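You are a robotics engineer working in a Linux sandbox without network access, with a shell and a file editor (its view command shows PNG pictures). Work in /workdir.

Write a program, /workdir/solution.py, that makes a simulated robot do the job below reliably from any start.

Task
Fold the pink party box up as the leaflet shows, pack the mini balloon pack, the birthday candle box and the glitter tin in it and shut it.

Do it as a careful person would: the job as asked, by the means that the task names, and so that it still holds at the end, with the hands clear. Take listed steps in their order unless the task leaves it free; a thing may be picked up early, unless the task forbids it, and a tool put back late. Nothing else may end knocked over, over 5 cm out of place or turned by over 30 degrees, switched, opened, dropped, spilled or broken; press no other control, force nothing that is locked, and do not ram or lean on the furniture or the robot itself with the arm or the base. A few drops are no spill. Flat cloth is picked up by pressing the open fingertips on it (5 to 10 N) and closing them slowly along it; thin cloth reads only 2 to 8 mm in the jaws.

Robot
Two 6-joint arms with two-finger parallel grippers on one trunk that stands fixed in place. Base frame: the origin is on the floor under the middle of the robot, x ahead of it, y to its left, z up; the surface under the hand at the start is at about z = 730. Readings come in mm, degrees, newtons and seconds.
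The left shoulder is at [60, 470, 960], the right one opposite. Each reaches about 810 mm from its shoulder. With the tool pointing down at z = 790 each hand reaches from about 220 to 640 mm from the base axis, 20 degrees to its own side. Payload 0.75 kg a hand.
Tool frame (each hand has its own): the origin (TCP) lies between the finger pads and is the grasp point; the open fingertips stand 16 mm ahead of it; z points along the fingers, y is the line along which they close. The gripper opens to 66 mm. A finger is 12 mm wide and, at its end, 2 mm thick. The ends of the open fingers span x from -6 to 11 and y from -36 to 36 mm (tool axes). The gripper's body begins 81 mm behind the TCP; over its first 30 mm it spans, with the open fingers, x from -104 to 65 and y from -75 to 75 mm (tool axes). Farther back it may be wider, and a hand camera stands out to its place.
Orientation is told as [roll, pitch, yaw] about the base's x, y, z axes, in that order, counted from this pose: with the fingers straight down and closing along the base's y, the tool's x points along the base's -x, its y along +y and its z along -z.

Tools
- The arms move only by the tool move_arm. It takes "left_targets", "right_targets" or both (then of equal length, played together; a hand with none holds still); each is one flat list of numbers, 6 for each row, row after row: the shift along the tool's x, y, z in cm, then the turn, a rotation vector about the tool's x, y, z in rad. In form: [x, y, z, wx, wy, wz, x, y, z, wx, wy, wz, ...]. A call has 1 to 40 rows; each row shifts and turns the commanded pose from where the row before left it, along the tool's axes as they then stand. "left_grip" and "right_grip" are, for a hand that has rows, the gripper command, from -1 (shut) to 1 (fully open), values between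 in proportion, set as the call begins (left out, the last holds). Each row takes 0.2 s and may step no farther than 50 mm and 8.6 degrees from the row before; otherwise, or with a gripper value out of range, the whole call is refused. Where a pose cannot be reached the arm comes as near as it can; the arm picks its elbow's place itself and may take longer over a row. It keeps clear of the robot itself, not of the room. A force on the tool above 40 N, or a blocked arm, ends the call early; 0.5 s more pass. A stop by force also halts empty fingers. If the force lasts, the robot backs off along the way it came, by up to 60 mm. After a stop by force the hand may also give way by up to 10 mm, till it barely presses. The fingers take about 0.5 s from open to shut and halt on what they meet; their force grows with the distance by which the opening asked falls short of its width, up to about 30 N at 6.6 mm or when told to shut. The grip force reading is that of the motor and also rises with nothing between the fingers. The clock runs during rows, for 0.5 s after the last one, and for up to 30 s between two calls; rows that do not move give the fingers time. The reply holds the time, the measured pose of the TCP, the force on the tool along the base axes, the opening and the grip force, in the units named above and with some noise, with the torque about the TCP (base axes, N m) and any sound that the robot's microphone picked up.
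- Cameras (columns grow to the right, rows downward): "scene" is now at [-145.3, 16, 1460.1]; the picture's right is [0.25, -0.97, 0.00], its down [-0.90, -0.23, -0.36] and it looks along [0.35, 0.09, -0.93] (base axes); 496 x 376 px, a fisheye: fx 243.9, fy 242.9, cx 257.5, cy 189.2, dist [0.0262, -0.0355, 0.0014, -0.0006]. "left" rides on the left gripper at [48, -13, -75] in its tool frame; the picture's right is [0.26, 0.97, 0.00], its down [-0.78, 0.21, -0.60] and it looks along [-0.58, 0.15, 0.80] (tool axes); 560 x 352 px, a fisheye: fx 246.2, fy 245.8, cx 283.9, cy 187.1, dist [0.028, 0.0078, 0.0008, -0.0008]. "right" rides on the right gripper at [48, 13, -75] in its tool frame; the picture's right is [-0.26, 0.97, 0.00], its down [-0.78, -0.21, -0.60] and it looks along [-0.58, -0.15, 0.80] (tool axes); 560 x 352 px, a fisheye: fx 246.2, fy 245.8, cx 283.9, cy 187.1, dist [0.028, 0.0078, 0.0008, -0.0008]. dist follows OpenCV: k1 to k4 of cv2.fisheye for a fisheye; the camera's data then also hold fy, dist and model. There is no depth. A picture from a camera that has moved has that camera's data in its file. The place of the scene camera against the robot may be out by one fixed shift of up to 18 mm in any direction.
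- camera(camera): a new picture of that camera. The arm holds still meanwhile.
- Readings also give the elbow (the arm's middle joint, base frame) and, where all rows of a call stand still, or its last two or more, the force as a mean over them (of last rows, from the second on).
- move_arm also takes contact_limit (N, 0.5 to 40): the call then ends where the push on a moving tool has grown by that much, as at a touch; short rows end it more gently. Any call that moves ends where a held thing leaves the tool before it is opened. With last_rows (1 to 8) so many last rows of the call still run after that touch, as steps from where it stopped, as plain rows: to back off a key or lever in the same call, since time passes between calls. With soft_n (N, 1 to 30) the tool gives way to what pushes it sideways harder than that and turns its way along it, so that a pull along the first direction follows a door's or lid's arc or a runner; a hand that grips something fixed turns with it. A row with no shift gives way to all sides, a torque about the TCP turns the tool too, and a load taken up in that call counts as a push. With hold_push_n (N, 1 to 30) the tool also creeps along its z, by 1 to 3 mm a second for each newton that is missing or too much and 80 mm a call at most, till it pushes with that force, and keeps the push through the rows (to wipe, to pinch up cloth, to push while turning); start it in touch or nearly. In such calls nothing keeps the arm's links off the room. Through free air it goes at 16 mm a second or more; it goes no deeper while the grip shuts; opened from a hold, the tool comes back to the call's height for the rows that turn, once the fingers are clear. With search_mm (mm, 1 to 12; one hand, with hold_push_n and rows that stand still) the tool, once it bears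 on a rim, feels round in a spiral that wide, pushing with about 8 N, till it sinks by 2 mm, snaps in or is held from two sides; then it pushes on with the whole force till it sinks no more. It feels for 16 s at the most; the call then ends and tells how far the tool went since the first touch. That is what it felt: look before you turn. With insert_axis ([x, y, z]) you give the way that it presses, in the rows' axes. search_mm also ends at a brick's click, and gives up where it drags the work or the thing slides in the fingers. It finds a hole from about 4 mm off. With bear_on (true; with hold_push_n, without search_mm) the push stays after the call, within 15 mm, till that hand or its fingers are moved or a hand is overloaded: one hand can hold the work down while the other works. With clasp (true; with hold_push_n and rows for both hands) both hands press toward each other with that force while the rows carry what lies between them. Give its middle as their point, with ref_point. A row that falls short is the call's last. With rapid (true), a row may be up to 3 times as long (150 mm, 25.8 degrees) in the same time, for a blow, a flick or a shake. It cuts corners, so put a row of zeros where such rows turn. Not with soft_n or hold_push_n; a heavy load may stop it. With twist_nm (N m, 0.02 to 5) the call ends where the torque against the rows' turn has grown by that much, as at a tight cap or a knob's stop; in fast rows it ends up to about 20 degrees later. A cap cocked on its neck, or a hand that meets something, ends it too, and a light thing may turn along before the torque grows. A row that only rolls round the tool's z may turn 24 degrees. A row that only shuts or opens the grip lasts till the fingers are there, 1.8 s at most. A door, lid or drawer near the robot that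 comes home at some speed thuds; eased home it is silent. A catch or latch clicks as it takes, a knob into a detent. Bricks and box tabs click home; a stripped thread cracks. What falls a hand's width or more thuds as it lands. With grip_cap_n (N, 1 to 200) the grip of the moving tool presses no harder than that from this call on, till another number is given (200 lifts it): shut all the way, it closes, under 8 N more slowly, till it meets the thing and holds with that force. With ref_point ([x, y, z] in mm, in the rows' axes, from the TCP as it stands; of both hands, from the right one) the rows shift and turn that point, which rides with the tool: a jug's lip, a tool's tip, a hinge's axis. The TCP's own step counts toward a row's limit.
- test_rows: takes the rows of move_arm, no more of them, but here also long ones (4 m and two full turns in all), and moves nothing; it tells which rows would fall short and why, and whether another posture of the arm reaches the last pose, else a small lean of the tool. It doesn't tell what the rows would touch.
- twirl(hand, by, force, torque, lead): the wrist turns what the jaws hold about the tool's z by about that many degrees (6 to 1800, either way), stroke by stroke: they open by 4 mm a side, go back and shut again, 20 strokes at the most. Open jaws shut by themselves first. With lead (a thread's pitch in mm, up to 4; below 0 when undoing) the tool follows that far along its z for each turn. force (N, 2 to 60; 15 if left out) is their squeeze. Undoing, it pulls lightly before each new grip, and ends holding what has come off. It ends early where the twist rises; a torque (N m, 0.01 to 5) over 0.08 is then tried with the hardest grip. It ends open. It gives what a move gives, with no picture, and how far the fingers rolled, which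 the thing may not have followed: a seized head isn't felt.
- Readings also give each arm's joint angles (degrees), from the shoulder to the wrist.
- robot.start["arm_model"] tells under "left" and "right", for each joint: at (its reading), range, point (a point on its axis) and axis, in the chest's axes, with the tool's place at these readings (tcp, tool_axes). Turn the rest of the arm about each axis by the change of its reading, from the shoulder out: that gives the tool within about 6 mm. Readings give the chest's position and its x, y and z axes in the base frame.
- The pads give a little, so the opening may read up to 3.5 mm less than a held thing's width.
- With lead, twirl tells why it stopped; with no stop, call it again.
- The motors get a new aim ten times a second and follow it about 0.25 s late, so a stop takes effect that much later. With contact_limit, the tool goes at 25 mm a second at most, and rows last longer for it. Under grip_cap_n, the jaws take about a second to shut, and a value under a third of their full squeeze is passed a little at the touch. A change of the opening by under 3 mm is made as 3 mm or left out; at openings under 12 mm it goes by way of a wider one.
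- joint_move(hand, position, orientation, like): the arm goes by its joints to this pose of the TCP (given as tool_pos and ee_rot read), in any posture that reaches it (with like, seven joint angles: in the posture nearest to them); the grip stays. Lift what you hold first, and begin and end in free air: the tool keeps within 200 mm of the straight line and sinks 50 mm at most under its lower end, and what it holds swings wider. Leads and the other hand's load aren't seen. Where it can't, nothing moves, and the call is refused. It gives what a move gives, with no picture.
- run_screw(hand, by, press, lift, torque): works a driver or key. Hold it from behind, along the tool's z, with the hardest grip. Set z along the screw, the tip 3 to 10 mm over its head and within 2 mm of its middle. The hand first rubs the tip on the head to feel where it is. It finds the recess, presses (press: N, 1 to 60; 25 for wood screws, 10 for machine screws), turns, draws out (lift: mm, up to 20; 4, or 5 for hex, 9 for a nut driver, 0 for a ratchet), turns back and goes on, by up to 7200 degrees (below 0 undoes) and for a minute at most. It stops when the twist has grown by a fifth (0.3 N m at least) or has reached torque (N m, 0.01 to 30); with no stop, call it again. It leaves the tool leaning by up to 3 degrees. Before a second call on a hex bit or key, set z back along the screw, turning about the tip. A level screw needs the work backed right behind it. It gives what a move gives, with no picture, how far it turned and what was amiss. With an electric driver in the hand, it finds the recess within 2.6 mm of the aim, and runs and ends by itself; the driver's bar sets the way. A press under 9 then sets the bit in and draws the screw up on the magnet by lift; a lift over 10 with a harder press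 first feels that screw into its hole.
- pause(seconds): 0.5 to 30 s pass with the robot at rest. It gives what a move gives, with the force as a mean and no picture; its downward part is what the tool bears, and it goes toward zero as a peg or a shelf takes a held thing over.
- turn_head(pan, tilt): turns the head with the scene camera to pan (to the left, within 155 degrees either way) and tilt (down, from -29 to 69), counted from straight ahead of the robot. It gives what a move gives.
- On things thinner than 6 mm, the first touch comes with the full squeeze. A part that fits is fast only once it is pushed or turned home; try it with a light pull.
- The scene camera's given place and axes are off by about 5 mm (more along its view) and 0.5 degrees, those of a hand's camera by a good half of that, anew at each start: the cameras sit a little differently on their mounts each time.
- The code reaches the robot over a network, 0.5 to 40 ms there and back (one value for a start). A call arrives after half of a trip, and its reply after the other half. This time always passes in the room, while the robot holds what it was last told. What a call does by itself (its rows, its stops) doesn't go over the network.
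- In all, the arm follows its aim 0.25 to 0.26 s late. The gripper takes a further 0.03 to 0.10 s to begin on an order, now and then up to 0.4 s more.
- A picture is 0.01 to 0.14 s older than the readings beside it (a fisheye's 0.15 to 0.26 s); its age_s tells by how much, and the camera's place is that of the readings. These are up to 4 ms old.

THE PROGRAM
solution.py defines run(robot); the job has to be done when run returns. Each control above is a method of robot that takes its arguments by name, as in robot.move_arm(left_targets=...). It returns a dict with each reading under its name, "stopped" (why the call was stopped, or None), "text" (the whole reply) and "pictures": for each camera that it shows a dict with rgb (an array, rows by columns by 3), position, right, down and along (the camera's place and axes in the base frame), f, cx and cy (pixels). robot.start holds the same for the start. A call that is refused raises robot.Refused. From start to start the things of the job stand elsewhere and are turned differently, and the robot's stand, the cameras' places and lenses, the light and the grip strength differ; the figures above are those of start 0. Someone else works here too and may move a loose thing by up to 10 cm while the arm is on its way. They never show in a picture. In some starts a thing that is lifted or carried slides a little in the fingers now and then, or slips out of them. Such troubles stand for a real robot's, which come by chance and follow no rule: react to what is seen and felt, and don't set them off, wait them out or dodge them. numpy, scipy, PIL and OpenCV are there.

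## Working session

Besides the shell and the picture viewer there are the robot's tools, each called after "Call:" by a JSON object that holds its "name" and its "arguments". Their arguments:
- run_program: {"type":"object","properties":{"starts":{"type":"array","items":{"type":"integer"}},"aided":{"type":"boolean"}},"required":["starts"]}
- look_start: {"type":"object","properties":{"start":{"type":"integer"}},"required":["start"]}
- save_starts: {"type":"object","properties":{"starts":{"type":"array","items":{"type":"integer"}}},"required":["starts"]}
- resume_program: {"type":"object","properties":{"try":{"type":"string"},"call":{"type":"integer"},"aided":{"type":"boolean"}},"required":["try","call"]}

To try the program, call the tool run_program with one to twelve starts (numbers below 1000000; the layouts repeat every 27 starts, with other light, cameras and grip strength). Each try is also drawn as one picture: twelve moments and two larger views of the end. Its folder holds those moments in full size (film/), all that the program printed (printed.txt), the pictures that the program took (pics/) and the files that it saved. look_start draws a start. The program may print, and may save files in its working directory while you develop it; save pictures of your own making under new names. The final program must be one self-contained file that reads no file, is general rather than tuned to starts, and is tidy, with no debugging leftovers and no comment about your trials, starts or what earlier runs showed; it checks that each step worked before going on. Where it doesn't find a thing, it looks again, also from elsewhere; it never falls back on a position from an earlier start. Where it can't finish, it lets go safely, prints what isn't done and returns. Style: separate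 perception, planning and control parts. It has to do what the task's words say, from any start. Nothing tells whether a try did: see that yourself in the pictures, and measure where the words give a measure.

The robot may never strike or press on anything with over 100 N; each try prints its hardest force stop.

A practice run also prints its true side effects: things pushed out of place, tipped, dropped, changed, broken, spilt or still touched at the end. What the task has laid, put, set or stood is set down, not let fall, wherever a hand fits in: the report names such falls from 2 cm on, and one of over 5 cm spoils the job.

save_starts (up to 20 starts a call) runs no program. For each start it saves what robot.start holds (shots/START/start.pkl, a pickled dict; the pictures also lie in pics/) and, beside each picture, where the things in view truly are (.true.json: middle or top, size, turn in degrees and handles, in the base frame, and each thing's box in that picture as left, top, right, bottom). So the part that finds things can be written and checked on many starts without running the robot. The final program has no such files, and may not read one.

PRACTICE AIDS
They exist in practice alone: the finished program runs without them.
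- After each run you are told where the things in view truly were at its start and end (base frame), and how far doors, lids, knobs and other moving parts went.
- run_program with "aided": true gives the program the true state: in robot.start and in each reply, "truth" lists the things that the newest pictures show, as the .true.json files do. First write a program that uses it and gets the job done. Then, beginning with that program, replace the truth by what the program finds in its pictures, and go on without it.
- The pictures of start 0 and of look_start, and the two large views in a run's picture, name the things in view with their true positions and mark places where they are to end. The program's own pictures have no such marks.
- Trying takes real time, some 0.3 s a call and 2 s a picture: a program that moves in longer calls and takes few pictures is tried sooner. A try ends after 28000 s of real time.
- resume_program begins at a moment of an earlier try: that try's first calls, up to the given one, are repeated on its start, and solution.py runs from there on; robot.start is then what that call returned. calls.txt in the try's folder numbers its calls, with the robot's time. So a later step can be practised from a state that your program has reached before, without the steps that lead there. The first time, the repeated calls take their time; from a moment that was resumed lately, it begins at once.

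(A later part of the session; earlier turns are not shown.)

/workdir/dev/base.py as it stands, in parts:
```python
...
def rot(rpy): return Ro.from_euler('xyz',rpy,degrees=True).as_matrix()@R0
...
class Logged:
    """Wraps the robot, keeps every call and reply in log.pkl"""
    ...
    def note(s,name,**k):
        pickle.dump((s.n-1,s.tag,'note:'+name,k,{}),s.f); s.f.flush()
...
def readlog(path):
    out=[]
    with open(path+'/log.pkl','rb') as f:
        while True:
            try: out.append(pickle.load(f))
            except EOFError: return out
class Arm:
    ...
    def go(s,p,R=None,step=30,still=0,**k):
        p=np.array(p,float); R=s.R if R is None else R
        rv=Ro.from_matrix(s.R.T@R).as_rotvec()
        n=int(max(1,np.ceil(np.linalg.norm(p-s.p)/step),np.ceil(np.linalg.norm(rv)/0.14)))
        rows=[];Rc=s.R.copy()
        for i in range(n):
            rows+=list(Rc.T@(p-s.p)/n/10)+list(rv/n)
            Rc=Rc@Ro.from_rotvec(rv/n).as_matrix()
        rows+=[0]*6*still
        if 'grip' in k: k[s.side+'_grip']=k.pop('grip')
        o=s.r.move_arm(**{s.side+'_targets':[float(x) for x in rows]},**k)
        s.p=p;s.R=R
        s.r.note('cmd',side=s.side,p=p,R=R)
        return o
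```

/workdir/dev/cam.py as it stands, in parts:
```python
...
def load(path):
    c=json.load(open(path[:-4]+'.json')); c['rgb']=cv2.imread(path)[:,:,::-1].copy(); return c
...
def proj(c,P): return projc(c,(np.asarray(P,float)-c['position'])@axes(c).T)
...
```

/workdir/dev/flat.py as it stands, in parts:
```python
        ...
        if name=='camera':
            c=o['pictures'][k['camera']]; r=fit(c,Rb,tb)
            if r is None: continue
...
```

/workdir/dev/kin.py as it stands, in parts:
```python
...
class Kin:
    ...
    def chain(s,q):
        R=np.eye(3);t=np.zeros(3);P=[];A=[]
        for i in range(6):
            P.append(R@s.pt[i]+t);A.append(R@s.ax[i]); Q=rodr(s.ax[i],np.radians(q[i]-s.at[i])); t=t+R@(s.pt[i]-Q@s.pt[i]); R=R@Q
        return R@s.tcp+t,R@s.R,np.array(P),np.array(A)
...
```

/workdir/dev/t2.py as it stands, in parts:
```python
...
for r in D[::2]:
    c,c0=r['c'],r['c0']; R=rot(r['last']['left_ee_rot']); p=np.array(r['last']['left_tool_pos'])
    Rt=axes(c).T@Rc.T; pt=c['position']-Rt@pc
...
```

Call:
{"name": "run_program", "arguments": {"starts": [9,13]}}

```text
start 9: the program ran to its end; ended at 63 s after 38 calls; force stops 0; side effects: none; picture: runs/008_start9/film.png
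truly, at the start (base frame, mm): pink party box middle [358.0, 220.0, 731.0], turned -92.0 degrees; mini balloon pack middle [347.0, -141.0, 747.0], turned 90.0 degrees; pink party box inside top [362.0, 220.0, 733.0], turned -92.0 degrees; birthday candle box middle [517.0, -151.0, 747.0], turned 83.0 degrees; glitter tin middle [432.0, -146.0, 747.0], turned 86.0 degrees; pink party box back wall middle [437.0, 218.0, 731.0], turned to -0.0 degrees (shut 90.0, open 0.0); pink party box right back ear middle [433.0, 116.0, 731.0], turned to 0.0 degrees (shut 90.0, open 0.0); pink party box front wall middle [280.0, 222.0, 731.0], turned to 0.0 degrees (shut 90.0, open 0.0); pink party box right outer wall middle [355.0, 109.0, 731.0], turned to -0.0 degrees (shut 90.0, open 0.0); pink party box left back ear middle [439.0, 320.0, 731.0], turned to 0.0 degrees (shut 90.0, open 0.0); pink party box left outer wall middle [362.0, 331.0, 731.0], turned to -0.0 degrees (shut 90.0, open 0.0); pink party box lid middle [515.0, 215.0, 731.0], turned to -0.0 degrees (shut 90.0, open 0.0); pink party box right wall top middle [354.0, 78.0, 731.0], turned to -0.0 degrees (shut 90.0, open 0.0); pink party box right front ear middle [278.0, 120.0, 731.0], turned to -0.0 degrees (shut 90.0, open 0.0); pink party box left wall top middle [362.0, 362.0, 731.0], turned to -0.0 degrees (shut 90.0, open 0.0); pink party box right lid wing middle [513.0, 124.0, 731.0], turned to 0.0 degrees (shut 90.0, open 0.0)
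truly, at the end (base frame, mm): pink party box middle [358.0, 220.0, 731.0], turned -92.0 degrees; mini balloon pack middle [347.0, -141.0, 747.0], turned 90.0 degrees; pink party box inside top [362.0, 220.0, 733.0], turned -92.0 degrees; birthday candle box middle [517.0, -151.0, 747.0], turned 83.0 degrees; glitter tin middle [432.0, -146.0, 747.0], turned 86.0 degrees; pink party box left outer wall middle [362.0, 331.0, 731.0], turned to -0.0 degrees (shut 90.0, open 0.0); pink party box left front ear middle [284.0, 325.0, 731.0], turned to -0.0 degrees (shut 90.0, open 0.0); pink party box left wall top middle [362.0, 362.0, 731.0], turned to -0.0 degrees (shut 90.0, open 0.0); pink party box left inner wall middle [363.0, 392.0, 731.0], turned to -0.0 degrees (shut 90.0, open 0.0); pink party box front wall middle [280.0, 222.0, 731.0], turned to 0.0 degrees (shut 90.0, open 0.0); goods board middle [432.0, -146.0, 734.0], turned 86.0 degrees; pink party box left back ear middle [439.0, 320.0, 731.0], turned to 0.0 degrees (shut 90.0, open 0.0); pink party box back wall middle [437.0, 218.0, 731.0], turned to -0.0 degrees (shut 90.0, open 0.0); pink party box right inner wall middle [353.0, 48.0, 731.0], turned to -0.0 degrees (shut 90.0, open 0.0); pink party box right wall top middle [354.0, 78.0, 731.0], turned to -0.0 degrees (shut 90.0, open 0.0); pink party box left lid wing middle [518.0, 307.0, 731.0], turned to 0.0 degrees (shut 90.0, open 0.0)
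truly, parts that move: pink party box back wall turns from 90 (shut) to 0 (open) degrees: -0 at the start, -0 to -0 on the way, -0 at the end; pink party box right back ear turns from 90 (shut) to 0 (open) degrees: 0 at the start, 0 to 0 on the way, 0 at the end; pink party box front wall turns from 90 (shut) to 0 (open) degrees: 0 at the start, 0 to 0 on the way, 0 at the end; pink party box right outer wall turns from 90 (shut) to 0 (open) degrees: -0 at the start, -0 to -0 on the way, -0 at the end; pink party box left back ear turns from 90 (shut) to 0 (open) degrees: 0 at the start, 0 to 0 on the way, 0 at the end; pink party box left outer wall turns from 90 (shut) to 0 (open) degrees: -0 at the start, -0 to -0 on the way, -0 at the end; pink party box lid turns from 90 (shut) to 0 (open) degrees: -0 at the start, -0 to -0 on the way, -0 at the end; pink party box right wall top turns from 90 (shut) to 0 (open) degrees: -0 at the start, -0 to -0 on the way, -0 at the end
left 1.4 [ 0.5   1.24 -0.01 -0.16  0.08 -0.21]
slow band [0.27 0.5  0.46 0.19 0.16 0.16] mid [-0.06  0.64  0.6   0.05 -0.08 -0.06] sd [0.08 0.04 0.22 0.2  0.23 0.25]
mid band [0.39 0.63 0.51 0.15 0.27 0.43] mid [ 0.01  0.74  0.5  -0.12 -0.05  0.03] sd [0.06 0.11 0.08 0.02 0.12 0.08]
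fast band [0.27 0.7  0.59 0.32 0.21 0.46] mid [-0.17  0.85  0.15 -0.06  0.2  -0.23] sd [0.02 0.09 0.17 0.02 0.21 0.03]
right 30.6 [-0.3   0.41 -0.1  -0.11  0.4   0.76]
slow band [0.28 0.62 0.52 0.29 0.17 0.08] mid [ 0.07  1.06  0.31 -0.01  0.35 -0.04] sd [0.02 0.06 0.15 0.07 0.12 0.11]
mid band [0.34 0.64 0.56 0.02 0.21 0.47] mid [ 0.05  1.01  0.42 -0.1   0.26  0.19] sd [0.09 0.12 0.1  0.06 0.06 0.15]
fast band [0.28 0.58 0.6  0.18 0.32 0.48] mid [ 0.19  1.01  0.36 -0.17  0.25  0.39] sd [0.27 0.18 0.24 0.2  0.13 0.59]

start 13: the program ran to its end; ended at 64 s after 38 calls; force stops 0; side effects: none; picture: runs/008_start13/film.png
truly, at the start (base frame, mm): pink party box middle [399.0, 285.0, 731.0], turned -83.0 degrees; mini balloon pack middle [311.0, -128.0, 747.0], turned 111.0 degrees; pink party box inside top [403.0, 285.0, 733.0], turned -83.0 degrees; birthday candle box middle [474.0, -79.0, 747.0], turned 104.0 degrees; glitter tin middle [392.0, -103.0, 747.0], turned 107.0 degrees; goods board middle [392.0, -103.0, 734.0], turned 107.0 degrees; pink party box back wall middle [478.0, 294.0, 731.0], turned to -0.0 degrees (shut 90.0, open 0.0); pink party box left outer wall middle [386.0, 395.0, 731.0], turned to -0.0 degrees (shut 90.0, open 0.0); pink party box front wall middle [321.0, 276.0, 731.0], turned to 0.0 degrees (shut 90.0, open 0.0); pink party box right inner wall middle [420.0, 114.0, 731.0], turned to -0.0 degrees (shut 90.0, open 0.0); pink party box left back ear middle [464.0, 396.0, 731.0], turned to 0.0 degrees (shut 90.0, open 0.0); pink party box left front ear middle [310.0, 377.0, 731.0], turned to -0.0 degrees (shut 90.0, open 0.0); pink party box left wall top middle [383.0, 426.0, 731.0], turned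 to -0.0 degrees (shut 90.0, open 0.0); pink party box right wall top middle [416.0, 144.0, 731.0], turned to -0.0 degrees (shut 90.0, open 0.0); pink party box right outer wall middle [412.0, 175.0, 731.0], turned to -0.0 degrees (shut 90.0, open 0.0); pink party box left inner wall middle [379.0, 455.0, 731.0], turned to -0.0 degrees (shut 90.0, open 0.0)
truly, at the end (base frame, mm): pink party box middle [399.0, 285.0, 731.0], turned -83.0 degrees; mini balloon pack middle [311.0, -128.0, 747.0], turned 111.0 degrees; pink party box inside top [403.0, 285.0, 733.0], turned -83.0 degrees; birthday candle box middle [474.0, -79.0, 747.0], turned 104.0 degrees; glitter tin middle [392.0, -103.0, 747.0], turned 107.0 degrees; pink party box front wall middle [321.0, 276.0, 731.0], turned to 0.0 degrees (shut 90.0, open 0.0); goods board middle [392.0, -103.0, 734.0], turned 107.0 degrees; pink party box left front ear middle [310.0, 377.0, 731.0], turned to -0.0 degrees (shut 90.0, open 0.0); pink party box left outer wall middle [386.0, 395.0, 731.0], turned to -0.0 degrees (shut 90.0, open 0.0); pink party box right front ear middle [334.0, 174.0, 731.0], turned to -0.0 degrees (shut 90.0, open 0.0); pink party box left wall top middle [383.0, 426.0, 731.0], turned to -0.0 degrees (shut 90.0, open 0.0); pink party box back wall middle [478.0, 294.0, 731.0], turned to -0.0 degrees (shut 90.0, open 0.0); pink party box right outer wall middle [412.0, 175.0, 731.0], turned to -0.0 degrees (shut 90.0, open 0.0); pink party box left inner wall middle [379.0, 455.0, 731.0], turned to -0.0 degrees (shut 90.0, open 0.0); pink party box left back ear middle [464.0, 396.0, 731.0], turned to 0.0 degrees (shut 90.0, open 0.0); pink party box right wall top middle [416.0, 144.0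, 731.0], turned to -0.0 degrees (shut 90.0, open 0.0)
truly, parts that move: pink party box back wall turns from 90 (shut) to 0 (open) degrees: -0 at the start, -0 to -0 on the way, -0 at the end; pink party box left outer wall turns from 90 (shut) to 0 (open) degrees: -0 at the start, -0 to -0 on the way, -0 at the end; pink party box front wall turns from 90 (shut) to 0 (open) degrees: 0 at the start, 0 to 0 on the way, 0 at the end; pink party box right inner wall turns from 90 (shut) to 0 (open) degrees: -0 at the start, -0 to -0 on the way, -0 at the end; pink party box left back ear turns from 90 (shut) to 0 (open) degrees: 0 at the start, 0 to 0 on the way, 0 at the end; pink party box left front ear turns from 90 (shut) to 0 (open) degrees: -0 at the start, -0 to -0 on the way, -0 at the end; pink party box left wall top turns from 90 (shut) to 0 (open) degrees: -0 at the start, -0 to -0 on the way, -0 at the end; pink party box right wall top turns from 90 (shut) to 0 (open) degrees: -0 at the start, -0 to -0 on the way, -0 at the end
left 1.5 [-0.37  0.69  0.13  0.02 -0.04 -0.69]
slow band [0.31 0.5  0.58 0.14 0.3  0.23] mid [ 0.02  0.71  0.57 -0.02 -0.13 -0.03] sd [0.09 0.03 0.02 0.09 0.1  0.22]
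mid band [0.16 0.55 0.45 0.21 0.14 0.14] mid [-0.16  0.51  0.59  0.07  0.07 -0.27] sd [0.03 0.08 0.09 0.1  0.07 0.06]
fast band [0.14 0.69 0.81 0.27 0.36 0.4 ] mid [-0.03  0.87  0.11 -0.03  0.2  -0.08] sd [0.14 0.14 0.04 0.02 0.23 0.05]
right 31.2 [ 0.27  1.7  -0.01  0.06  0.22  0.35]
slow band [0.24 0.63 0.38 0.25 0.01 0.  ] mid [ 0.    1.06  0.43 -0.14  0.23  0.15] sd [0.1  0.05 0.03 0.13 0.07 0.16]
mid band [0.36 0.7  0.66 0.03 0.31 0.5 ] mid [ 0.04  0.97  0.46 -0.07  0.22 -0.  ] sd [0.06 0.05 0.11 0.26 0.09 0.06]
fast band [0.21 0.68 0.48 0.19 0.09 0.43] mid [ 0.16  1.01  0.5  -0.28  0.09  0.37] sd [0.17 0.16 0.11 0.29 0.09 0.43]
```

```bash
cd /workdir
mkdir -p src; cat > src/geom.py <<'EOF'
import numpy as np
import cv2
from scipy.ndimage import map_coordinates
from scipy.optimize import least_squares
from scipy.spatial.transform import Rotation

# ---------------------------------------------------------------------------
# Geometry. Lengths are in mm, angles in degrees, poses are 4 x 4 matrices.
# ---------------------------------------------------------------------------

X, Y, Z = np.eye(3)
FINGERS_DOWN = np.diag([-1.0, 1.0, -1.0])


class Trouble(Exception):
    """A step did not work out."""


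def unit(v):
    v = np.asarray(v, float)
    return v / (np.linalg.norm(v, axis=-1, keepdims=True) + 1e-12)


def turn(axis, angle):
    x, y, z = unit(axis)
    k = np.array([[0, -z, y], [z, 0, -x], [-y, x, 0]])
    a = np.radians(angle)
    return np.eye(3) + np.sin(a) * k + (1 - np.cos(a)) * k @ k


def from_rotvec(v):
    return turn(v, np.linalg.norm(v))


def to_rotvec(r):
    return np.degrees(cv2.Rodrigues(np.ascontiguousarray(r))[0].ravel())


def pose(position=(0, 0, 0), rotation=None):
    t = np.eye(4)
    t[:3, 3] = position
    if rotation is not None:
        t[:3, :3] = rotation
    return t


def inverse(t):
    return pose(-t[:3, :3].T @ t[:3, 3], t[:3, :3].T)


def apply(t, points):
    return np.asarray(points, float) @ t[:3, :3].T + t[:3, 3]


def hinge(point, axis, angle):
    r = turn(axis, angle)
    return pose(np.asarray(point, float) - r @ point, r)


def blend(a, b, f):
    r = a[:3, :3] @ from_rotvec(f * to_rotvec(a[:3, :3].T @ b[:3, :3]))
    return pose(a[:3, 3] + f * (b[:3, 3] - a[:3, 3]), r)


def gap_between(a, b):
    """Distance and angle between two poses."""
    return (np.linalg.norm(a[:3, 3] - b[:3, 3]),
            np.linalg.norm(to_rotvec(a[:3, :3].T @ b[:3, :3])))


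def from_rpy(rpy):
    return Rotation.from_euler("xyz", rpy, degrees=True).as_matrix() @ FINGERS_DOWN


def to_rpy(r):
    return Rotation.from_matrix(r @ FINGERS_DOWN).as_euler("xyz", degrees=True)


def heading(t):
    return np.degrees(np.arctan2(t[1, 0], t[0, 0]))


def wrap(angle, period=360.0):
    return (angle + period / 2) % period - period / 2
EOF
cat > src/kinematics.py <<'EOF'
from geom import *

# ---------------------------------------------------------------------------
# Arm model
# ---------------------------------------------------------------------------

JOINTS = [0, 1, 3, 4, 5, 6]
LINK_MASS = (0.8, 0.32, 0.41, 0.12, 0.75)


class Chain:
    """The joints of one arm as the motors know them."""

    def __init__(self, start, side):
        model = start["arm_model"][side]
        chest = np.array(start["chest position"], float) * Z
        self.home = np.array(model["at"], float)[JOINTS]
        self.limits = np.array(model["range"], float)[JOINTS]
        self.points = np.array(model["point"], float)[JOINTS] + chest
        self.axes = unit(np.array(model["axis"], float)[JOINTS])
        axes = Rotation.from_matrix(np.array(model["tool_axes"]).T).as_matrix()
        self.tool = pose(np.array(model["tcp"]) + chest, axes)
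        self.cross = np.array([np.cross(np.eye(3), a) for a in self.axes])
        self.cross2 = self.cross @ self.cross

    def links(self, q):
        """Tool pose, joint points and joint axes."""
        a = np.radians(q - self.home)[:, None, None]
        turns = np.eye(3) + np.sin(a) * self.cross + (1 - np.cos(a)) * self.cross2
        r, t = np.eye(3), np.zeros(3)
        points, axes = np.empty((6, 3)), np.empty((6, 3))
        for i in range(6):
            points[i], axes[i] = r @ self.points[i] + t, r @ self.axes[i]
            r = r @ turns[i]
            t = points[i] - r @ self.points[i]
        return pose(t, r) @ self.tool, points, axes

    def forward(self, q):
        return self.links(q)[0]

    def solve(self, target, q):
        """Joint angles near q for a tool pose, or None."""
        q = np.array(q, float)
        for _ in range(30):
            tool, points, axes = self.links(q)
            shift = target[:3, 3] - tool[:3, 3]
            spin = to_rotvec(target[:3, :3] @ tool[:3, :3].T)
            if np.abs(shift).max() < 0.01 and np.abs(spin).max() < 0.005:
                return q
            jacobian = np.vstack([np.radians(np.cross(axes, tool[:3, 3] - points).T), axes.T])
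            step = np.linalg.solve(jacobian.T @ jacobian + 1e-6 * np.eye(6), jacobian.T @ np.r_[shift, spin])
            q += step * min(1.0, 25.0 / np.abs(step).max())
        return None

    def within(self, q, margin=2.0):
        return bool((q > self.limits[:, 0] + margin).all() and (q < self.limits[:, 1] - margin).all())

    def gravity(self, q):
        """Torque of the arm's weight about each joint (N m)."""
        tool, p, axes = self.links(q)
        centres = [(p[1] + p[2]) / 2, (p[2] + p[3]) / 2, (p[3] + p[4]) / 2,
                   p[4] + 45 * tool[:3, 2], apply(tool, [-10, 0, -100])]
        torque = np.zeros(6)
        for link, (mass, centre) in enumerate(zip(LINK_MASS, centres), 1):
            lever = centre - p[:link + 1]
            torque[:link + 1] += 9.81e-3 * mass * (lever[:, 0] * axes[:link + 1, 1] - lever[:, 1] * axes[:link + 1, 0])
        return torque
EOF
cat > dev/t3.py <<'EOF'
import sys;sys.path[:0]=['/workdir/dev','/workdir/src']
from base import readlog,rot
from kinematics import *
np.set_printoptions(suppress=True,linewidth=200,precision=3)
for run in ['runs/008_start9','runs/008_start13']:
  log=readlog(run); st=log[0][4]
  for side in('left','right'):
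    C=Chain(st,side); E=[];G=[];S=[];prev=None
    for n,tag,name,k,o in log:
        if name in('move_arm','pause'): last=o
        if name=='note:cmd' and k['side']==side:
            q=np.array(last[side+'_joint angles'])[JOINTS]; q=C.solve(pose(last[side+'_tool_pos'],rot(last[side+'_ee_rot'])),q); qc=C.solve(pose(k['p'],k['R']),q)
            if prev is not None: E.append(q-qc);G.append(C.gravity(q));S.append(np.sign(qc-prev))
            prev=qc
    E,G,S=map(np.array,(E,G,S)); X_=[np.linalg.lstsq(np.c_[G[:,j],-S[:,j]],E[:,j],rcond=None)[0] for j in range(6)]
    print(side,G.mean(0),'sag',np.array(X_)[:,0],'band',np.array(X_)[:,1])
EOF
python3 dev/t3.py
```

```text
left [ 0.     4.831  3.088  0.028 -0.003 -0.003] sag [ 0.     0.154  0.133 -0.942 -0.351 29.765] band [0.317 0.621 0.519 0.242 0.222 0.345]
right [0.    6.454 3.479 0.01  0.286 0.002] sag [ 0.     0.158  0.108 -4.452  0.942 -9.255] band [0.306 0.631 0.573 0.188 0.223 0.344]
left [ 0.     4.827  3.091  0.027 -0.002 -0.003] sag [ 0.     0.142  0.134  1.423  0.179 24.818] band [0.192 0.598 0.607 0.175 0.245 0.218]
right [0.    6.449 3.476 0.011 0.286 0.002] sag [ 0.     0.157  0.136 -3.909  0.633 -3.598] band [0.263 0.681 0.519 0.175 0.135 0.319]
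```

```bash
cd /workdir; cat > src/control.py <<'EOF'
from kinematics import *

# ---------------------------------------------------------------------------
# Control. A hand's pose is that of the point between the ends of its fingers.
# ---------------------------------------------------------------------------

TIP = pose([2.5, 0, 16])
OPENING = 66.0
SAG = np.array([0.0, 0.153, 0.13, 0.5, 0.8, 0.0])
DEAD_BAND = np.array([0.3, 0.62, 0.57, 0.2, 0.22, 0.32])
ROW_TIME = 0.2


def camera_mount(side):
    m = 1 if side == "left" else -1
    axes = np.array([[0.2560 * m, 0.9667, 0], [-0.7757, 0.2054 * m, -0.5968], [-0.5769, 0.1528 * m, 0.8024]])
    return pose([48, -13 * m, -75], Rotation.from_matrix(axes.T).as_matrix())


class Arm:
    """One arm: its calibration, its state and the rows that drive it."""

    def __init__(self, start, side):
        self.side = side
        self.chain = Chain(start, side)
        self.mount = camera_mount(side)
        self.errors = np.zeros(15)
        self.joints = self.chain.home.copy()
        self.read(start)
        self.resync()

    def hand_at(self, q, errors=None):
        """True hand pose for joint readings. Errors: joint zeros, shoulder shift, camera shift and turn."""
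        e = self.errors if errors is None else errors
        return pose(e[6:9]) @ self.chain.forward(q + e[:6]) @ TIP

    def camera_at(self, q, errors=None):
        e = self.errors if errors is None else errors
        mount = pose(e[9:12], from_rotvec(e[12:15])) @ pose(rotation=self.mount[:3, :3])
        return self.hand_at(q, e) @ inverse(TIP) @ pose(self.mount[:3, 3]) @ mount

    def joints_for(self, hand, seed=None):
        seed = self.aim if seed is None else seed
        q = self.chain.solve(pose(-self.errors[6:9]) @ hand @ inverse(TIP), seed + self.errors[:6])
        if q is None or not self.chain.within(q - self.errors[:6]):
            return None
        return q - self.errors[:6]

    @property
    def hand(self):
        return self.hand_at(self.joints)

    @property
    def goal(self):
        return self.hand_at(self.aim)

    def read(self, reply):
        s = self.side
        self.reading = pose(reply[s + "_tool_pos"], from_rpy(reply[s + "_ee_rot"]))
        rough = np.array(reply[s + "_joint angles"], float)[JOINTS]
        fine = self.chain.solve(self.reading, rough)
        self.joints = rough if fine is None or np.abs(fine - rough).max() > 1 else fine
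        self.gap = reply[s + "_finger_gap"]
        self.force = np.array(reply.get(s + "_mean force", reply[s + "_contact_force"]), float)

    def resync(self):
        """The robot has made the measured pose its command."""
        self.command = self.reading.copy()
        self.aim = self.joints.copy()
        self.lead = np.zeros(6)

    def drive(self, q):
        """The row that takes the joints to q, given their sag and their friction."""
        self.lead = np.clip(self.lead + (q - self.aim) / 0.15, -1, 1)
        self.aim = q
        return self.row_to(self.chain.forward(q - SAG * self.chain.gravity(q) + DEAD_BAND * self.lead))

    def row_to(self, command):
        step = inverse(self.command) @ command
        self.command = command
        return [*(step[:3, 3] / 10), *np.radians(to_rotvec(step[:3, :3]))]
EOF
cat > dev/exp.py <<'EOF'
"""development helpers: calibrated rig for start 9"""
import sys; sys.path[:0]=['/workdir/dev','/workdir/src']
from base import Logged, readlog
from control import *
np.set_printoptions(suppress=True,linewidth=200,precision=1)
CAL={'left':[.38,.06,.22,-.58,1.5,3.23,7.33,.96,1.16,-2.33,1.37,3.64,.24,-.03,-.03],'right':[-.3,-.38,.25,.75,-.84,2.5,-4.68,-1.68,.61,-.48,1.21,-1.64,-.3,0,0]}
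class Rig:
    def __init__(s,robot):
        s.robot=robot=Logged(robot); s.arms={}
        for side in('left','right'):
            a=s.arms[side]=Arm(robot.start,side); a.errors=np.array(CAL[side],float)
        s.L,s.R=s.arms['left'],s.arms['right']; s.T={}; s.take(robot.start)
    def sync(s,a):
        p=a.reading[:3,3]+[0,0,3]; r=to_rpy(a.reading[:3,:3]); o=s.robot.joint_move(hand=a.side,position=p.tolist(),orientation=r.tolist()); s.take(o); a.resync(); a.command=pose(p,from_rpy(r))
    def take(s,o):
        if 'left_tool_pos' in o:
            for a in s.arms.values(): a.read(o)
        if 'truth' in o:
            t=o['truth']; t=t['things'] if isinstance(t,dict) else t
            s.T={x['name'].replace('pink party ','').replace('box ',''):x for x in t}
    def move(s,paths,grip={},speed=100,spin=35,still=0,**k):
        """paths: arm -> list of poses"""
        Q={}
        n=max(len(p) for p in paths.values()); cur={a:a.goal for a in paths}; q={a:a.aim for a in paths}
        for a in paths: Q[a]=[]
        for i in range(n):
            m=1
            for a,p in paths.items():
                d,an=gap_between(cur[a],p[min(i,len(p)-1)]); m=max(m,int(np.ceil(max(d/speed,an/spin)/ROW_TIME)))
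            for a,p in paths.items():
                t=p[min(i,len(p)-1)]
                for j in range(1,m+1):
                    q[a]=a.joints_for(blend(cur[a],t,j/m),q[a])
                    if q[a] is None: raise Trouble('reach %s %d %s'%(a.side,i,t))
                    Q[a].append(q[a])
                cur[a]=t
        for a in Q: Q[a]+=[Q[a][-1]]*still
        N=len(next(iter(Q.values())))
        for i in range(0,N,40):
            args=dict(k)
            for a in Q:
                args[a.side+'_targets']=[float(x) for qq in Q[a][i:i+40] for x in a.drive(qq)]
                if a in grip: args[a.side+'_grip']=float(np.clip(grip[a]/33-1,-1,1))
            o=s.robot.move_arm(**args); s.take(o)
            if o['stopped']:
                print('STOP',o['stopped'][:150])
                for a in Q: a.resync()
                return o
        return o
    def go(s,a,*poses,grip=None,**k): return s.move({a:list(poses)},{} if grip is None else {a:grip},**k)
    def shot(s,cam):
        o=s.robot.camera(camera=cam); s.take(o)
        s.robot.note('shot',cam=cam,hands={n:a.hand for n,a in s.arms.items()},cams={n:a.camera_at(a.joints) for n,a in s.arms.items()},gaps={n:a.gap for n,a in s.arms.items()})
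        return o['pictures'][cam]
def down(p,yaw=0,tilt=0,toward=0):
    """hand pose: fingers down, turned by yaw, then leaned so that the fingers point toward that heading"""
    return pose(p,turn(turn(Z,toward+90)@X,-tilt)@turn(Z,yaw)@FINGERS_DOWN)
EOF
cat > solution.py <<'EOF'
import sys; sys.path.insert(0,'/workdir/dev')
from exp import *
def run(robot):
    g=Rig(robot); L,R=g.L,g.R; g.sync(L); g.sync(R)
    g.go(R,down([330,-200,950]))
    P=[440,60,880]
    g.go(L,down(P),still=1); print(L.hand[:3,3]-P)
    g.go(R,down([385,-40,935],55,75,55),still=1)
    for grip in(0,66):
      for yaw in ([-125,-95,-65,-35,-5,25,55,85,115,145] if grip==0 else [145,55,-35,-125]):
        g.go(L,down(P,yaw),grip=grip,still=2); print(L.hand[:3,3]-P,end=''); g.shot('right')
    g.go(R,down([340,-110,1000],55,75,55),still=1)
    for yaw in [-125,-35,55,145]:
        g.go(L,down(P,yaw),grip=0,still=2); g.shot('right')
    g.shot('left'); g.go(L,down([440,200,1000],0,70,0),still=2); g.shot('left'); g.go(L,L.goal,grip=66,still=4); g.shot('left')
EOF
```

```text
(no output)
```

Call:
{"name": "run_program", "arguments": {"starts": [9]}}

```text
start 9: the program crashed; ended at 6 s after 4 calls; force stops 0; side effects: none; picture: runs/009_start9/film.png
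truly, at the start (base frame, mm): pink party box middle [358.0, 220.0, 731.0], turned -92.0 degrees; mini balloon pack middle [347.0, -141.0, 747.0], turned 90.0 degrees; pink party box inside top [362.0, 220.0, 733.0], turned -92.0 degrees; birthday candle box middle [517.0, -151.0, 747.0], turned 83.0 degrees; glitter tin middle [432.0, -146.0, 747.0], turned 86.0 degrees; pink party box back wall middle [437.0, 218.0, 731.0], turned to -0.0 degrees (shut 90.0, open 0.0); pink party box right back ear middle [433.0, 116.0, 731.0], turned to 0.0 degrees (shut 90.0, open 0.0); pink party box front wall middle [280.0, 222.0, 731.0], turned to 0.0 degrees (shut 90.0, open 0.0); pink party box right outer wall middle [355.0, 109.0, 731.0], turned to -0.0 degrees (shut 90.0, open 0.0); pink party box left back ear middle [439.0, 320.0, 731.0], turned to 0.0 degrees (shut 90.0, open 0.0); pink party box left outer wall middle [362.0, 331.0, 731.0], turned to -0.0 degrees (shut 90.0, open 0.0); pink party box lid middle [515.0, 215.0, 731.0], turned to -0.0 degrees (shut 90.0, open 0.0); pink party box right wall top middle [354.0, 78.0, 731.0], turned to -0.0 degrees (shut 90.0, open 0.0); pink party box right front ear middle [278.0, 120.0, 731.0], turned to -0.0 degrees (shut 90.0, open 0.0); pink party box left wall top middle [362.0, 362.0, 731.0], turned to -0.0 degrees (shut 90.0, open 0.0); pink party box right lid wing middle [513.0, 124.0, 731.0], turned to 0.0 degrees (shut 90.0, open 0.0)
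truly, at the end (base frame, mm): pink party box middle [358.0, 220.0, 731.0], turned -92.0 degrees; mini balloon pack middle [347.0, -141.0, 747.0], turned 90.0 degrees; pink party box inside top [362.0, 220.0, 733.0], turned -92.0 degrees; birthday candle box middle [517.0, -151.0, 747.0], turned 83.0 degrees; glitter tin middle [432.0, -146.0, 747.0], turned 86.0 degrees; pink party box right back ear middle [433.0, 116.0, 731.0], turned to 0.0 degrees (shut 90.0, open 0.0); pink party box right wall top middle [354.0, 78.0, 731.0], turned to -0.0 degrees (shut 90.0, open 0.0); pink party box right inner wall middle [353.0, 48.0, 731.0], turned to -0.0 degrees (shut 90.0, open 0.0); pink party box right lid wing middle [513.0, 124.0, 731.0], turned to 0.0 degrees (shut 90.0, open 0.0); pink party box right outer wall middle [355.0, 109.0, 731.0], turned to -0.0 degrees (shut 90.0, open 0.0); pink party box back wall middle [437.0, 218.0, 731.0], turned to -0.0 degrees (shut 90.0, open 0.0); pink party box lid middle [515.0, 215.0, 731.0], turned to -0.0 degrees (shut 90.0, open 0.0); pink party box right front ear middle [278.0, 120.0, 731.0], turned to -0.0 degrees (shut 90.0, open 0.0); goods board middle [432.0, -146.0, 734.0], turned 86.0 degrees; pink party box tuck flap middle [588.0, 213.0, 731.0], turned to -0.0 degrees (shut 90.0, open 0.0); pink party box front wall middle [280.0, 222.0, 731.0], turned to 0.0 degrees (shut 90.0, open 0.0)
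truly, parts that move: pink party box back wall turns from 90 (shut) to 0 (open) degrees: -0 at the start, -0 to -0 on the way, -0 at the end; pink party box right back ear turns from 90 (shut) to 0 (open) degrees: 0 at the start, 0 to 0 on the way, 0 at the end; pink party box front wall turns from 90 (shut) to 0 (open) degrees: 0 at the start, 0 to 0 on the way, 0 at the end; pink party box right outer wall turns from 90 (shut) to 0 (open) degrees: -0 at the start, -0 to -0 on the way, -0 at the end; pink party box left back ear turns from 90 (shut) to 0 (open) degrees: 0 at the start, 0 to 0 on the way, 0 at the end; pink party box left outer wall turns from 90 (shut) to 0 (open) degrees: -0 at the start, -0 to -0 on the way, -0 at the end; pink party box lid turns from 90 (shut) to 0 (open) degrees: -0 at the start, -0 to -0 on the way, -0 at the end; pink party box right wall top turns from 90 (shut) to 0 (open) degrees: -0 at the start, -0 to -0 on the way, -0 at the end
[-1.7  1.5  0.1]
Traceback (most recent call last):
  File "solution.py", line 8, in run
    g.go(R,down([385,-40,935],55,75,55),still=1)
    ~~~~^^^^^^^^^^^^^^^^^^^^^^^^^^^^^^^^^^^^^^^^
  File "/workdir/dev/exp.py", line 50, in go
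    def go(s,a,*poses,grip=None,**k): return s.move({a:list(poses)},{} if grip is None else {a:grip},**k)
                                             ~~~~~~^^^^^^^^^^^^^^^^^^^^^^^^^^^^^^^^^^^^^^^^^^^^^^^^^^^^^^
  File "/workdir/dev/exp.py", line 34, in move
    if q[a] is None: raise Trouble('reach %s %d %s'%(a.side,i,t))
                     ^^^^^^^^^^^^^^^^^^^^^^^^^^^^^^^^^^^^^^^^^^^^
geom.Trouble: reach right 0 [[ -0.1  -0.8   0.6 385. ]
 [ -0.2   0.6   0.8 -40. ]
 [ -1.   -0.   -0.3 935. ]
 [  0.    0.    0.    1. ]]
```

```bash
cd /workdir; cat >> dev/exp.py <<'EOF'
def jump(g,a,hand,like=None):
    t=pose(-a.errors[6:9])@hand@inverse(TIP); q=a.chain.solve(t,(a.aim if like is None else np.array(like,float)))-a.errors[:6]; c=a.chain.forward(q-SAG*a.chain.gravity(q))
    o=g.robot.joint_move(hand=a.side,position=c[:3,3].tolist(),orientation=to_rpy(c[:3,:3]).tolist(),like=np.insert(q,2,0).tolist()); g.take(o); a.resync(); a.command=c; a.aim=q
    return q
class Fake:
    """kinematic stand-in for dry runs"""
    Refused=Exception
    def __init__(s,n=9):
        import pickle,json
        s.start=pickle.load(open('/workdir/shots/%d/start.pkl'%n,'rb')); s.o=dict(s.start); s.C={k:Chain(s.start,k) for k in('left','right')}
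        T={t['name']:t for c in('scene','left','right') for t in json.load(open('/workdir/shots/%d/pics/000_%s.true.json'%(n,c)))['things']}; s.start['truth']=s.o['truth']=list(T.values())
        s.q={k:c.home.copy() for k,c in s.C.items()}; s.cmd={k:c.forward(c.home) for k,c in s.C.items()}; s.qs={k:[] for k in s.C}
    def upd(s,k):
        q=s.C[k].solve(s.cmd[k],s.q[k]); s.q[k]=s.q[k] if q is None else q; q=s.q[k]+SAG*s.C[k].gravity(s.q[k]); t=s.C[k].forward(q); s.qs[k].append(q)
        s.o[k+'_tool_pos']=t[:3,3].tolist(); s.o[k+'_ee_rot']=to_rpy(t[:3,:3]).tolist(); s.o[k+'_joint angles']=np.insert(q,2,0).tolist()
    def move_arm(s,**a):
        for k in s.C:
            for r in np.reshape(a.get(k+'_targets',[]),(-1,6)):
                assert np.linalg.norm(r[:3])<=5*(3 if a.get('rapid') else 1) and np.degrees(np.linalg.norm(r[3:]))<=8.6*(3 if a.get('rapid') else 1),r
                s.cmd[k]=s.cmd[k]@pose(r[:3]*10,from_rotvec(np.degrees(r[3:]))); s.upd(k)
            if k+'_grip' in a: s.o[k+'_finger_gap']=(a[k+'_grip']+1)*33
        return dict(s.o)
    def joint_move(s,hand,position,orientation,like=None):
        s.cmd[hand]=pose(position,from_rpy(orientation))
        if like: s.q[hand]=np.array(like)[JOINTS]
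        s.upd(hand); return dict(s.o)
    def camera(s,camera): return dict(s.o)
    def pause(s,seconds): return dict(s.o)
    def turn_head(s,**k): return dict(s.o)
EOF
cat > dry.sh <<'EOF'
#!/bin/bash
mkdir -p /tmp/dry; cd /tmp/dry; python3 -c "
import sys; sys.path.insert(0,'/workdir/dev')
import exp,runpy
f=exp.Fake(${1:-9}); runpy.run_path('/workdir/solution.py')['run'](f)
for k,q in f.qs.items():
    if q: print(k,exp.np.min(q,0),exp.np.max(q,0),'max step',abs(exp.np.diff(q,axis=0)).max(0) if len(q)>1 else '')
"
EOF
chmod +x dry.sh
python3 - <<'EOF'
s=open('/workdir/solution.py').read()
s=s.replace("g.go(R,down([385,-40,935],55,75,55),still=1)","print(jump(g,R,down([385,-40,935],55,75,55),[53,-10,130,0,-20,0]))")
open('/workdir/solution.py','w').write(s)
EOF
./dry.sh | tail -5
```

```text
[-2.3 -2.9 -3.1]
[ 51.5  18.2 123.3  -7.  -35.7   1.5]
[-3.  -1.5  3.1][-1.2 -1.9 -3.1][ 0.4 -0.5 -3.1][ 1.9  1.3 -3. ][ 0.2  3.  -1.2][1.  2.1 3.1][1.  2.  3.1][0.1 1.3 3.1][-1.4 -0.1  3.1]Traceback (most recent call last):
  File "<string>", line 4, in <module>
    f=exp.Fake(9); runpy.run_path('/workdir/solution.py')['run'](f)
                   ~~~~~~~~~~~~~~~~~~~~~~~~~~~~~~~~~~~~~~~~~~~~~^^^
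  File "/workdir/solution.py", line 11, in run
    g.go(L,down(P,yaw),grip=grip,still=2); print(L.hand[:3,3]-P,end=''); g.shot('right')
    ~~~~^^^^^^^^^^^^^^^^^^^^^^^^^^^^^^^^^
  File "/workdir/dev/exp.py", line 50, in go
    def go(s,a,*poses,grip=None,**k): return s.move({a:list(poses)},{} if grip is None else {a:grip},**k)
                                             ~~~~~~^^^^^^^^^^^^^^^^^^^^^^^^^^^^^^^^^^^^^^^^^^^^^^^^^^^^^^
  File "/workdir/dev/exp.py", line 34, in move
    if q[a] is None: raise Trouble('reach %s %d %s'%(a.side,i,t))
                     ^^^^^^^^^^^^^^^^^^^^^^^^^^^^^^^^^^^^^^^^^^^^
geom.Trouble: reach left 0 [[  0.8  -0.6   0.  440. ]
 [ -0.6  -0.8   0.   60. ]
 [  0.    0.   -1.  880. ]
 [  0.    0.    0.    1. ]]
```

```bash
cd /workdir; sed -i 's/\[-125,-95,-65,-35,-5,25,55,85,115,145\] if grip==0 else \[145,55,-35,-125\]/[85,55,25,-5,-35,-65,-95,-125,-155,-185,-212] if grip==0 else [-212,-125,-35,55]/; s/for yaw in \[-125,-35,55,145\]/for yaw in [55,-35,-125,-212]/; s/g.shot(.left.); g.go(L,down(\[440,200,1000\],0,70,0),still=2)/g.go(L,down(P,-100),down([440,200,1000],0,45,0),still=2)/' solution.py; ./dry.sh | tail -3
```

```text
[ 51.5  18.2 123.3  -7.  -35.7   1.5]
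[-3.1 -1.6  3.1][-1.3 -2.  -3. ][-1.4 -2.1 -3. ][-2.2 -2.9 -3.1][-2.2 -2.8 -3.1][-2.6 -2.2 -2.9][-3.4 -1.2  1.5][-3.  -1.5  3.1][-2.8 -1.4  3.1][-1.8 -0.4  3.1][-0.3  1.   3.1][-0.3  1.   3.1][-1.9 -2.6 -3.1][ 1.9  1.3 -3. ][1.  2.  3.1]left [  38.2    1.1   48.2  -46.8   40.9 -167.7] [ 50.6  47.1 109.    0.8  83.3 129.6] max step [ 1.4  6.5  9.5  5.1  6.7 10.2]
right [ 44.4  -4.9  73.1 -12.7 -35.7   1.5] [ 51.5  18.2 138.4   0.1  94.9  51. ] max step [  7.   10.6  24.7   6.1 110.1  40.1]
```

Call:
{"name": "run_program", "arguments": {"starts": [9]}}

```text
start 9: the program ran to its end; ended at 67 s after 48 calls; force stops 0; side effects: none; picture: runs/010_start9/film.png
truly, at the start (base frame, mm): pink party box middle [358.0, 220.0, 731.0], turned -92.0 degrees; mini balloon pack middle [347.0, -141.0, 747.0], turned 90.0 degrees; pink party box inside top [362.0, 220.0, 733.0], turned -92.0 degrees; birthday candle box middle [517.0, -151.0, 747.0], turned 83.0 degrees; glitter tin middle [432.0, -146.0, 747.0], turned 86.0 degrees; pink party box back wall middle [437.0, 218.0, 731.0], turned to -0.0 degrees (shut 90.0, open 0.0); pink party box right back ear middle [433.0, 116.0, 731.0], turned to 0.0 degrees (shut 90.0, open 0.0); pink party box front wall middle [280.0, 222.0, 731.0], turned to 0.0 degrees (shut 90.0, open 0.0); pink party box right outer wall middle [355.0, 109.0, 731.0], turned to -0.0 degrees (shut 90.0, open 0.0); pink party box left back ear middle [439.0, 320.0, 731.0], turned to 0.0 degrees (shut 90.0, open 0.0); pink party box left outer wall middle [362.0, 331.0, 731.0], turned to -0.0 degrees (shut 90.0, open 0.0); pink party box lid middle [515.0, 215.0, 731.0], turned to -0.0 degrees (shut 90.0, open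 0.0); pink party box right wall top middle [354.0, 78.0, 731.0], turned to -0.0 degrees (shut 90.0, open 0.0); pink party box right front ear middle [278.0, 120.0, 731.0], turned to -0.0 degrees (shut 90.0, open 0.0); pink party box left wall top middle [362.0, 362.0, 731.0], turned to -0.0 degrees (shut 90.0, open 0.0); pink party box right lid wing middle [513.0, 124.0, 731.0], turned to 0.0 degrees (shut 90.0, open 0.0)
truly, at the end (base frame, mm): pink party box middle [358.0, 220.0, 731.0], turned -92.0 degrees; mini balloon pack middle [347.0, -141.0, 747.0], turned 90.0 degrees; pink party box inside top [362.0, 220.0, 733.0], turned -92.0 degrees; birthday candle box middle [517.0, -151.0, 747.0], turned 83.0 degrees; glitter tin middle [432.0, -146.0, 747.0], turned 86.0 degrees; pink party box back wall middle [437.0, 218.0, 731.0], turned to -0.0 degrees (shut 90.0, open 0.0); goods board middle [432.0, -146.0, 734.0], turned 86.0 degrees; pink party box right back ear middle [433.0, 116.0, 731.0], turned to 0.0 degrees (shut 90.0, open 0.0); pink party box lid middle [515.0, 215.0, 731.0], turned to -0.0 degrees (shut 90.0, open 0.0); pink party box right lid wing middle [513.0, 124.0, 731.0], turned to 0.0 degrees (shut 90.0, open 0.0); pink party box right outer wall middle [355.0, 109.0, 731.0], turned to -0.0 degrees (shut 90.0, open 0.0); pink party box left back ear middle [439.0, 320.0, 731.0], turned to 0.0 degrees (shut 90.0, open 0.0); pink party box left lid wing middle [518.0, 307.0, 731.0], turned to 0.0 degrees (shut 90.0, open 0.0); pink party box right wall top middle [354.0, 78.0, 731.0], turned to -0.0 degrees (shut 90.0, open 0.0); pink party box left outer wall middle [362.0, 331.0, 731.0], turned to -0.0 degrees (shut 90.0, open 0.0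); pink party box front wall middle [280.0, 222.0, 731.0], turned to 0.0 degrees (shut 90.0, open 0.0)
truly, parts that move: pink party box back wall turns from 90 (shut) to 0 (open) degrees: -0 at the start, -0 to -0 on the way, -0 at the end; pink party box right back ear turns from 90 (shut) to 0 (open) degrees: 0 at the start, 0 to 0 on the way, 0 at the end; pink party box front wall turns from 90 (shut) to 0 (open) degrees: 0 at the start, 0 to 0 on the way, 0 at the end; pink party box right outer wall turns from 90 (shut) to 0 (open) degrees: -0 at the start, -0 to -0 on the way, -0 at the end; pink party box left back ear turns from 90 (shut) to 0 (open) degrees: 0 at the start, 0 to 0 on the way, 0 at the end; pink party box left outer wall turns from 90 (shut) to 0 (open) degrees: -0 at the start, -0 to -0 on the way, -0 at the end; pink party box lid turns from 90 (shut) to 0 (open) degrees: -0 at the start, -0 to -0 on the way, -0 at the end; pink party box right wall top turns from 90 (shut) to 0 (open) degrees: -0 at the start, -0 to -0 on the way, -0 at the end
[-1.2  2.   0.3]
[ 51.5  18.2 123.3  -7.  -35.7   1.5]
[-0.6  0.8 -2.6][-0.5 -0.4  2.9][-0.7 -0.2  2.4][ 0.7 -1.4  2.4][ 1.7 -2.1  2.1][ 1.2 -2.1  1.7][-0.8  1.  -5.5][-1.3  2.  -2.8][-1.3  1.3 -3.3][-1.9  0.3 -2.6][-3.  -0.4 -2.8][-2.6 -0.8 -2.4][-0.4 -0.3  2.5][ 0.6 -1.6  2.2][-1.1  0.9 -3.4]
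```

```bash
cd /workdir; cat > dev/t4.py <<'EOF'
import sys;sys.path[:0]=['/workdir/dev','/workdir/src']
from exp import *
np.set_printoptions(precision=2)
log=readlog(sys.argv[1]); st=log[0][4]; side='left'; a=Arm(st,side); C=a.chain; cmd=None; pq=None
for n,tag,name,k,o in log:
    if name=='joint_move' and k['hand']==side: cmd=pose(k['position'],from_rpy(k['orientation'])); qc=C.solve(cmd,C.home)
    if name=='move_arm' and side+'_targets' in k:
        tr=[]
        for r in np.reshape(k[side+'_targets'],(-1,6)): cmd=cmd@pose(r[:3]*10,from_rotvec(np.degrees(r[3:]))); qc=C.solve(cmd,qc); tr.append(qc)
        a.read(o); free=qc+SAG*C.gravity(qc)
        if pq is not None: print(n,'dcmd',qc-pc,'dq',a.joints-pq,'q-free',a.joints-free)
        pq=a.joints;pc=qc
EOF
python3 dev/t4.py runs/010_start9 | head -14 | sed 's/  */ /g'
```

```text
6 dcmd [-0.02 -2.23 3.04 -0.02 -1.29 84.99] dq [ 0.05 -0.07 0.7 -0.07 -0.27 84.48] q-free [-0.35 0.74 -0.27 -0.03 0.07 -0.62]
8 dcmd [ -0.18 1.58 -1.78 0.02 0.73 -30.7 ] dq [ 0.03 -0.16 -0.76 -0.03 0.4 -29.85] q-free [-0.14 -1.02 0.75 -0.09 -0.28 0.23]
10 dcmd [ 0.03 0.38 -0.73 0. 0.33 -29.99] dq [ -0.01 0.66 -1.13 0.07 0.78 -29.63] q-free [-0.18 -0.75 0.34 -0.02 0.15 0.59]
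12 dcmd [ 0.19 0.32 -0.62 -0.01 0.28 -29.92] dq [ 0.03 0.77 -1.44 0.05 0.59 -30.18] q-free [-0.35 -0.3 -0.49 0.06 0.44 0.33]
14 dcmd [ 0.12 0.17 -0.33 -0.03 0.15 -29.88] dq [ 0.08 0.05 -0.05 0. -0.42 -30.03] q-free [-0.38 -0.43 -0.21 0.1 -0.15 0.18]
16 dcmd [ 0.13 -0.19 0.33 -0.03 -0.07 -29.86] dq [ 0.16 0.17 -0.23 -0.01 0.29 -29.51] q-free [-0.36 -0.06 -0.77 0.14 0.22 0.53]
18 dcmd [ 0.11 -1.12 1.27 -0.03 -0.48 -29.88] dq [ 0.12 -0.18 1.73 -0.19 -0.74 -30.06] q-free [-0.35 0.89 -0.31 -0. -0.02 0.35]
20 dcmd [ 0.06 -0.51 0.66 -0.02 -0.39 -29.94] dq [ 0.02 -0.77 0.91 0.02 -0.18 -30.18] q-free [-0.39 0.64 -0.06 0.04 0.21 0.11]
22 dcmd [ -0.03 -0.38 0.73 -0. -0.32 -30.01] dq [ 0.04 -0.34 0.72 0. -0.51 -29.87] q-free [-0.31 0.7 -0.05 0.04 0.05 0.25]
24 dcmd [ -0.23 -0.31 0.6 0.01 -0.27 -30.08] dq [ 0. -0.35 0.49 0.08 -0.24 -30.22] q-free [-0.08 0.67 -0.15 0.1 0.1 0.1 ]
26 dcmd [ -0.33 -0.16 0.3 0.02 -0.14 -27.11] dq [ 0.01 -0.08 0.19 0.08 -0.01 -26.91] q-free [ 0.26 0.74 -0.26 0.13 0.23 0.31]
28 dcmd [0. 0. 0. 0. 0. 0.] dq [-0.04 0.01 -0.09 0.08 -0.04 -0.05] q-free [ 0.22 0.75 -0.35 0.21 0.19 0.26]
30 dcmd [ 0.57 2.09 -2.76 -0.04 1.17 87.83] dq [ 0.06 0.69 -2.22 -0.23 1.26 87.34] q-free [-0.29 -0.68 0.19 0.04 0.23 -0.24]
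32 dcmd [-0.9 0.52 -1.02 0.08 0.48 89.69] dq [-0.28 0.88 -1.58 0.03 0.54 89.59] q-free [ 0.32 -0.33 -0.38 -0.05 0.24 -0.33]
```

```bash
cd /workdir; cat >> dev/exp.py <<'EOF'
def shots(run):
    out=[]
    for n,tag,name,k,o in readlog(run):
        if name=='camera': pic=o['pictures'][k['camera']]; last=o; num=n
        if name=='note:shot':
            c=dict(pic)
            if k['cam'] in k['cams']:
                t=k['cams'][k['cam']]; c['position']=t[:3,3]; c['right'],c['down'],c['along']=t[:3,:3].T
            c.update(k,truth=last.get('truth'),num=num,tag=tag); out.append(c)
    return out
EOF
cat > dev/t5.py <<'EOF'
import sys;sys.path[:0]=['/workdir/dev','/workdir/src']
from exp import *; from cam import proj
S=shots('runs/010_start9'); ims=[]
for i,ax in((1,'x'),(7,'x'),(4,'y'),(10,'y'),(14,'x'),(13,'y')):
    c=S[i]; H=c['hands']['left']; s=3
    a=np.arange(-50,50,1/s) if i<11 else np.arange(-20,80,1/s); z=np.arange(-120,12,1/s); A,Zg=np.meshgrid(a,z)
    cam=apply(inverse(H),c['position']); print(i,cam)
    P=np.stack([A*0,A,Zg] if abs(cam[0])>abs(cam[1]) else [A,A*0,Zg],-1)
    if i==13: P=P+[-30,np.sign(cam[1])*33,0]
    uv=proj(c,apply(H,P)).astype(np.float32); im=cv2.remap(c['rgb'],uv[...,0],uv[...,1],cv2.INTER_CUBIC); im=(255*(im/255.)**0.6).astype(np.uint8)
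    for v in range(-120,12,20): im[int((v+120)*s),::4]=(255,0,0)
    for v in range(-40,80,20):
        j=int((v-a[0])*s)
        if 0<=j<im.shape[1]: im[::4 if v else 2,j]=(255,0,0)
    ims.append(im)
cv2.imwrite('v/a.png',np.vstack([np.hstack(ims[:3]),np.hstack(ims[3:])])[:,:,::-1])
EOF
python3 dev/t5.py
```

```text
1 [211.9  -1.1 -37.7]
7 [-214.3    1.9  -42.6]
4 [   2.3 -212.5  -36.8]
10 [ -9.5 211.4 -41.5]
14 [214.2  -1.3 -41.8]
13 [   2.1 -213.   -36.3]
```

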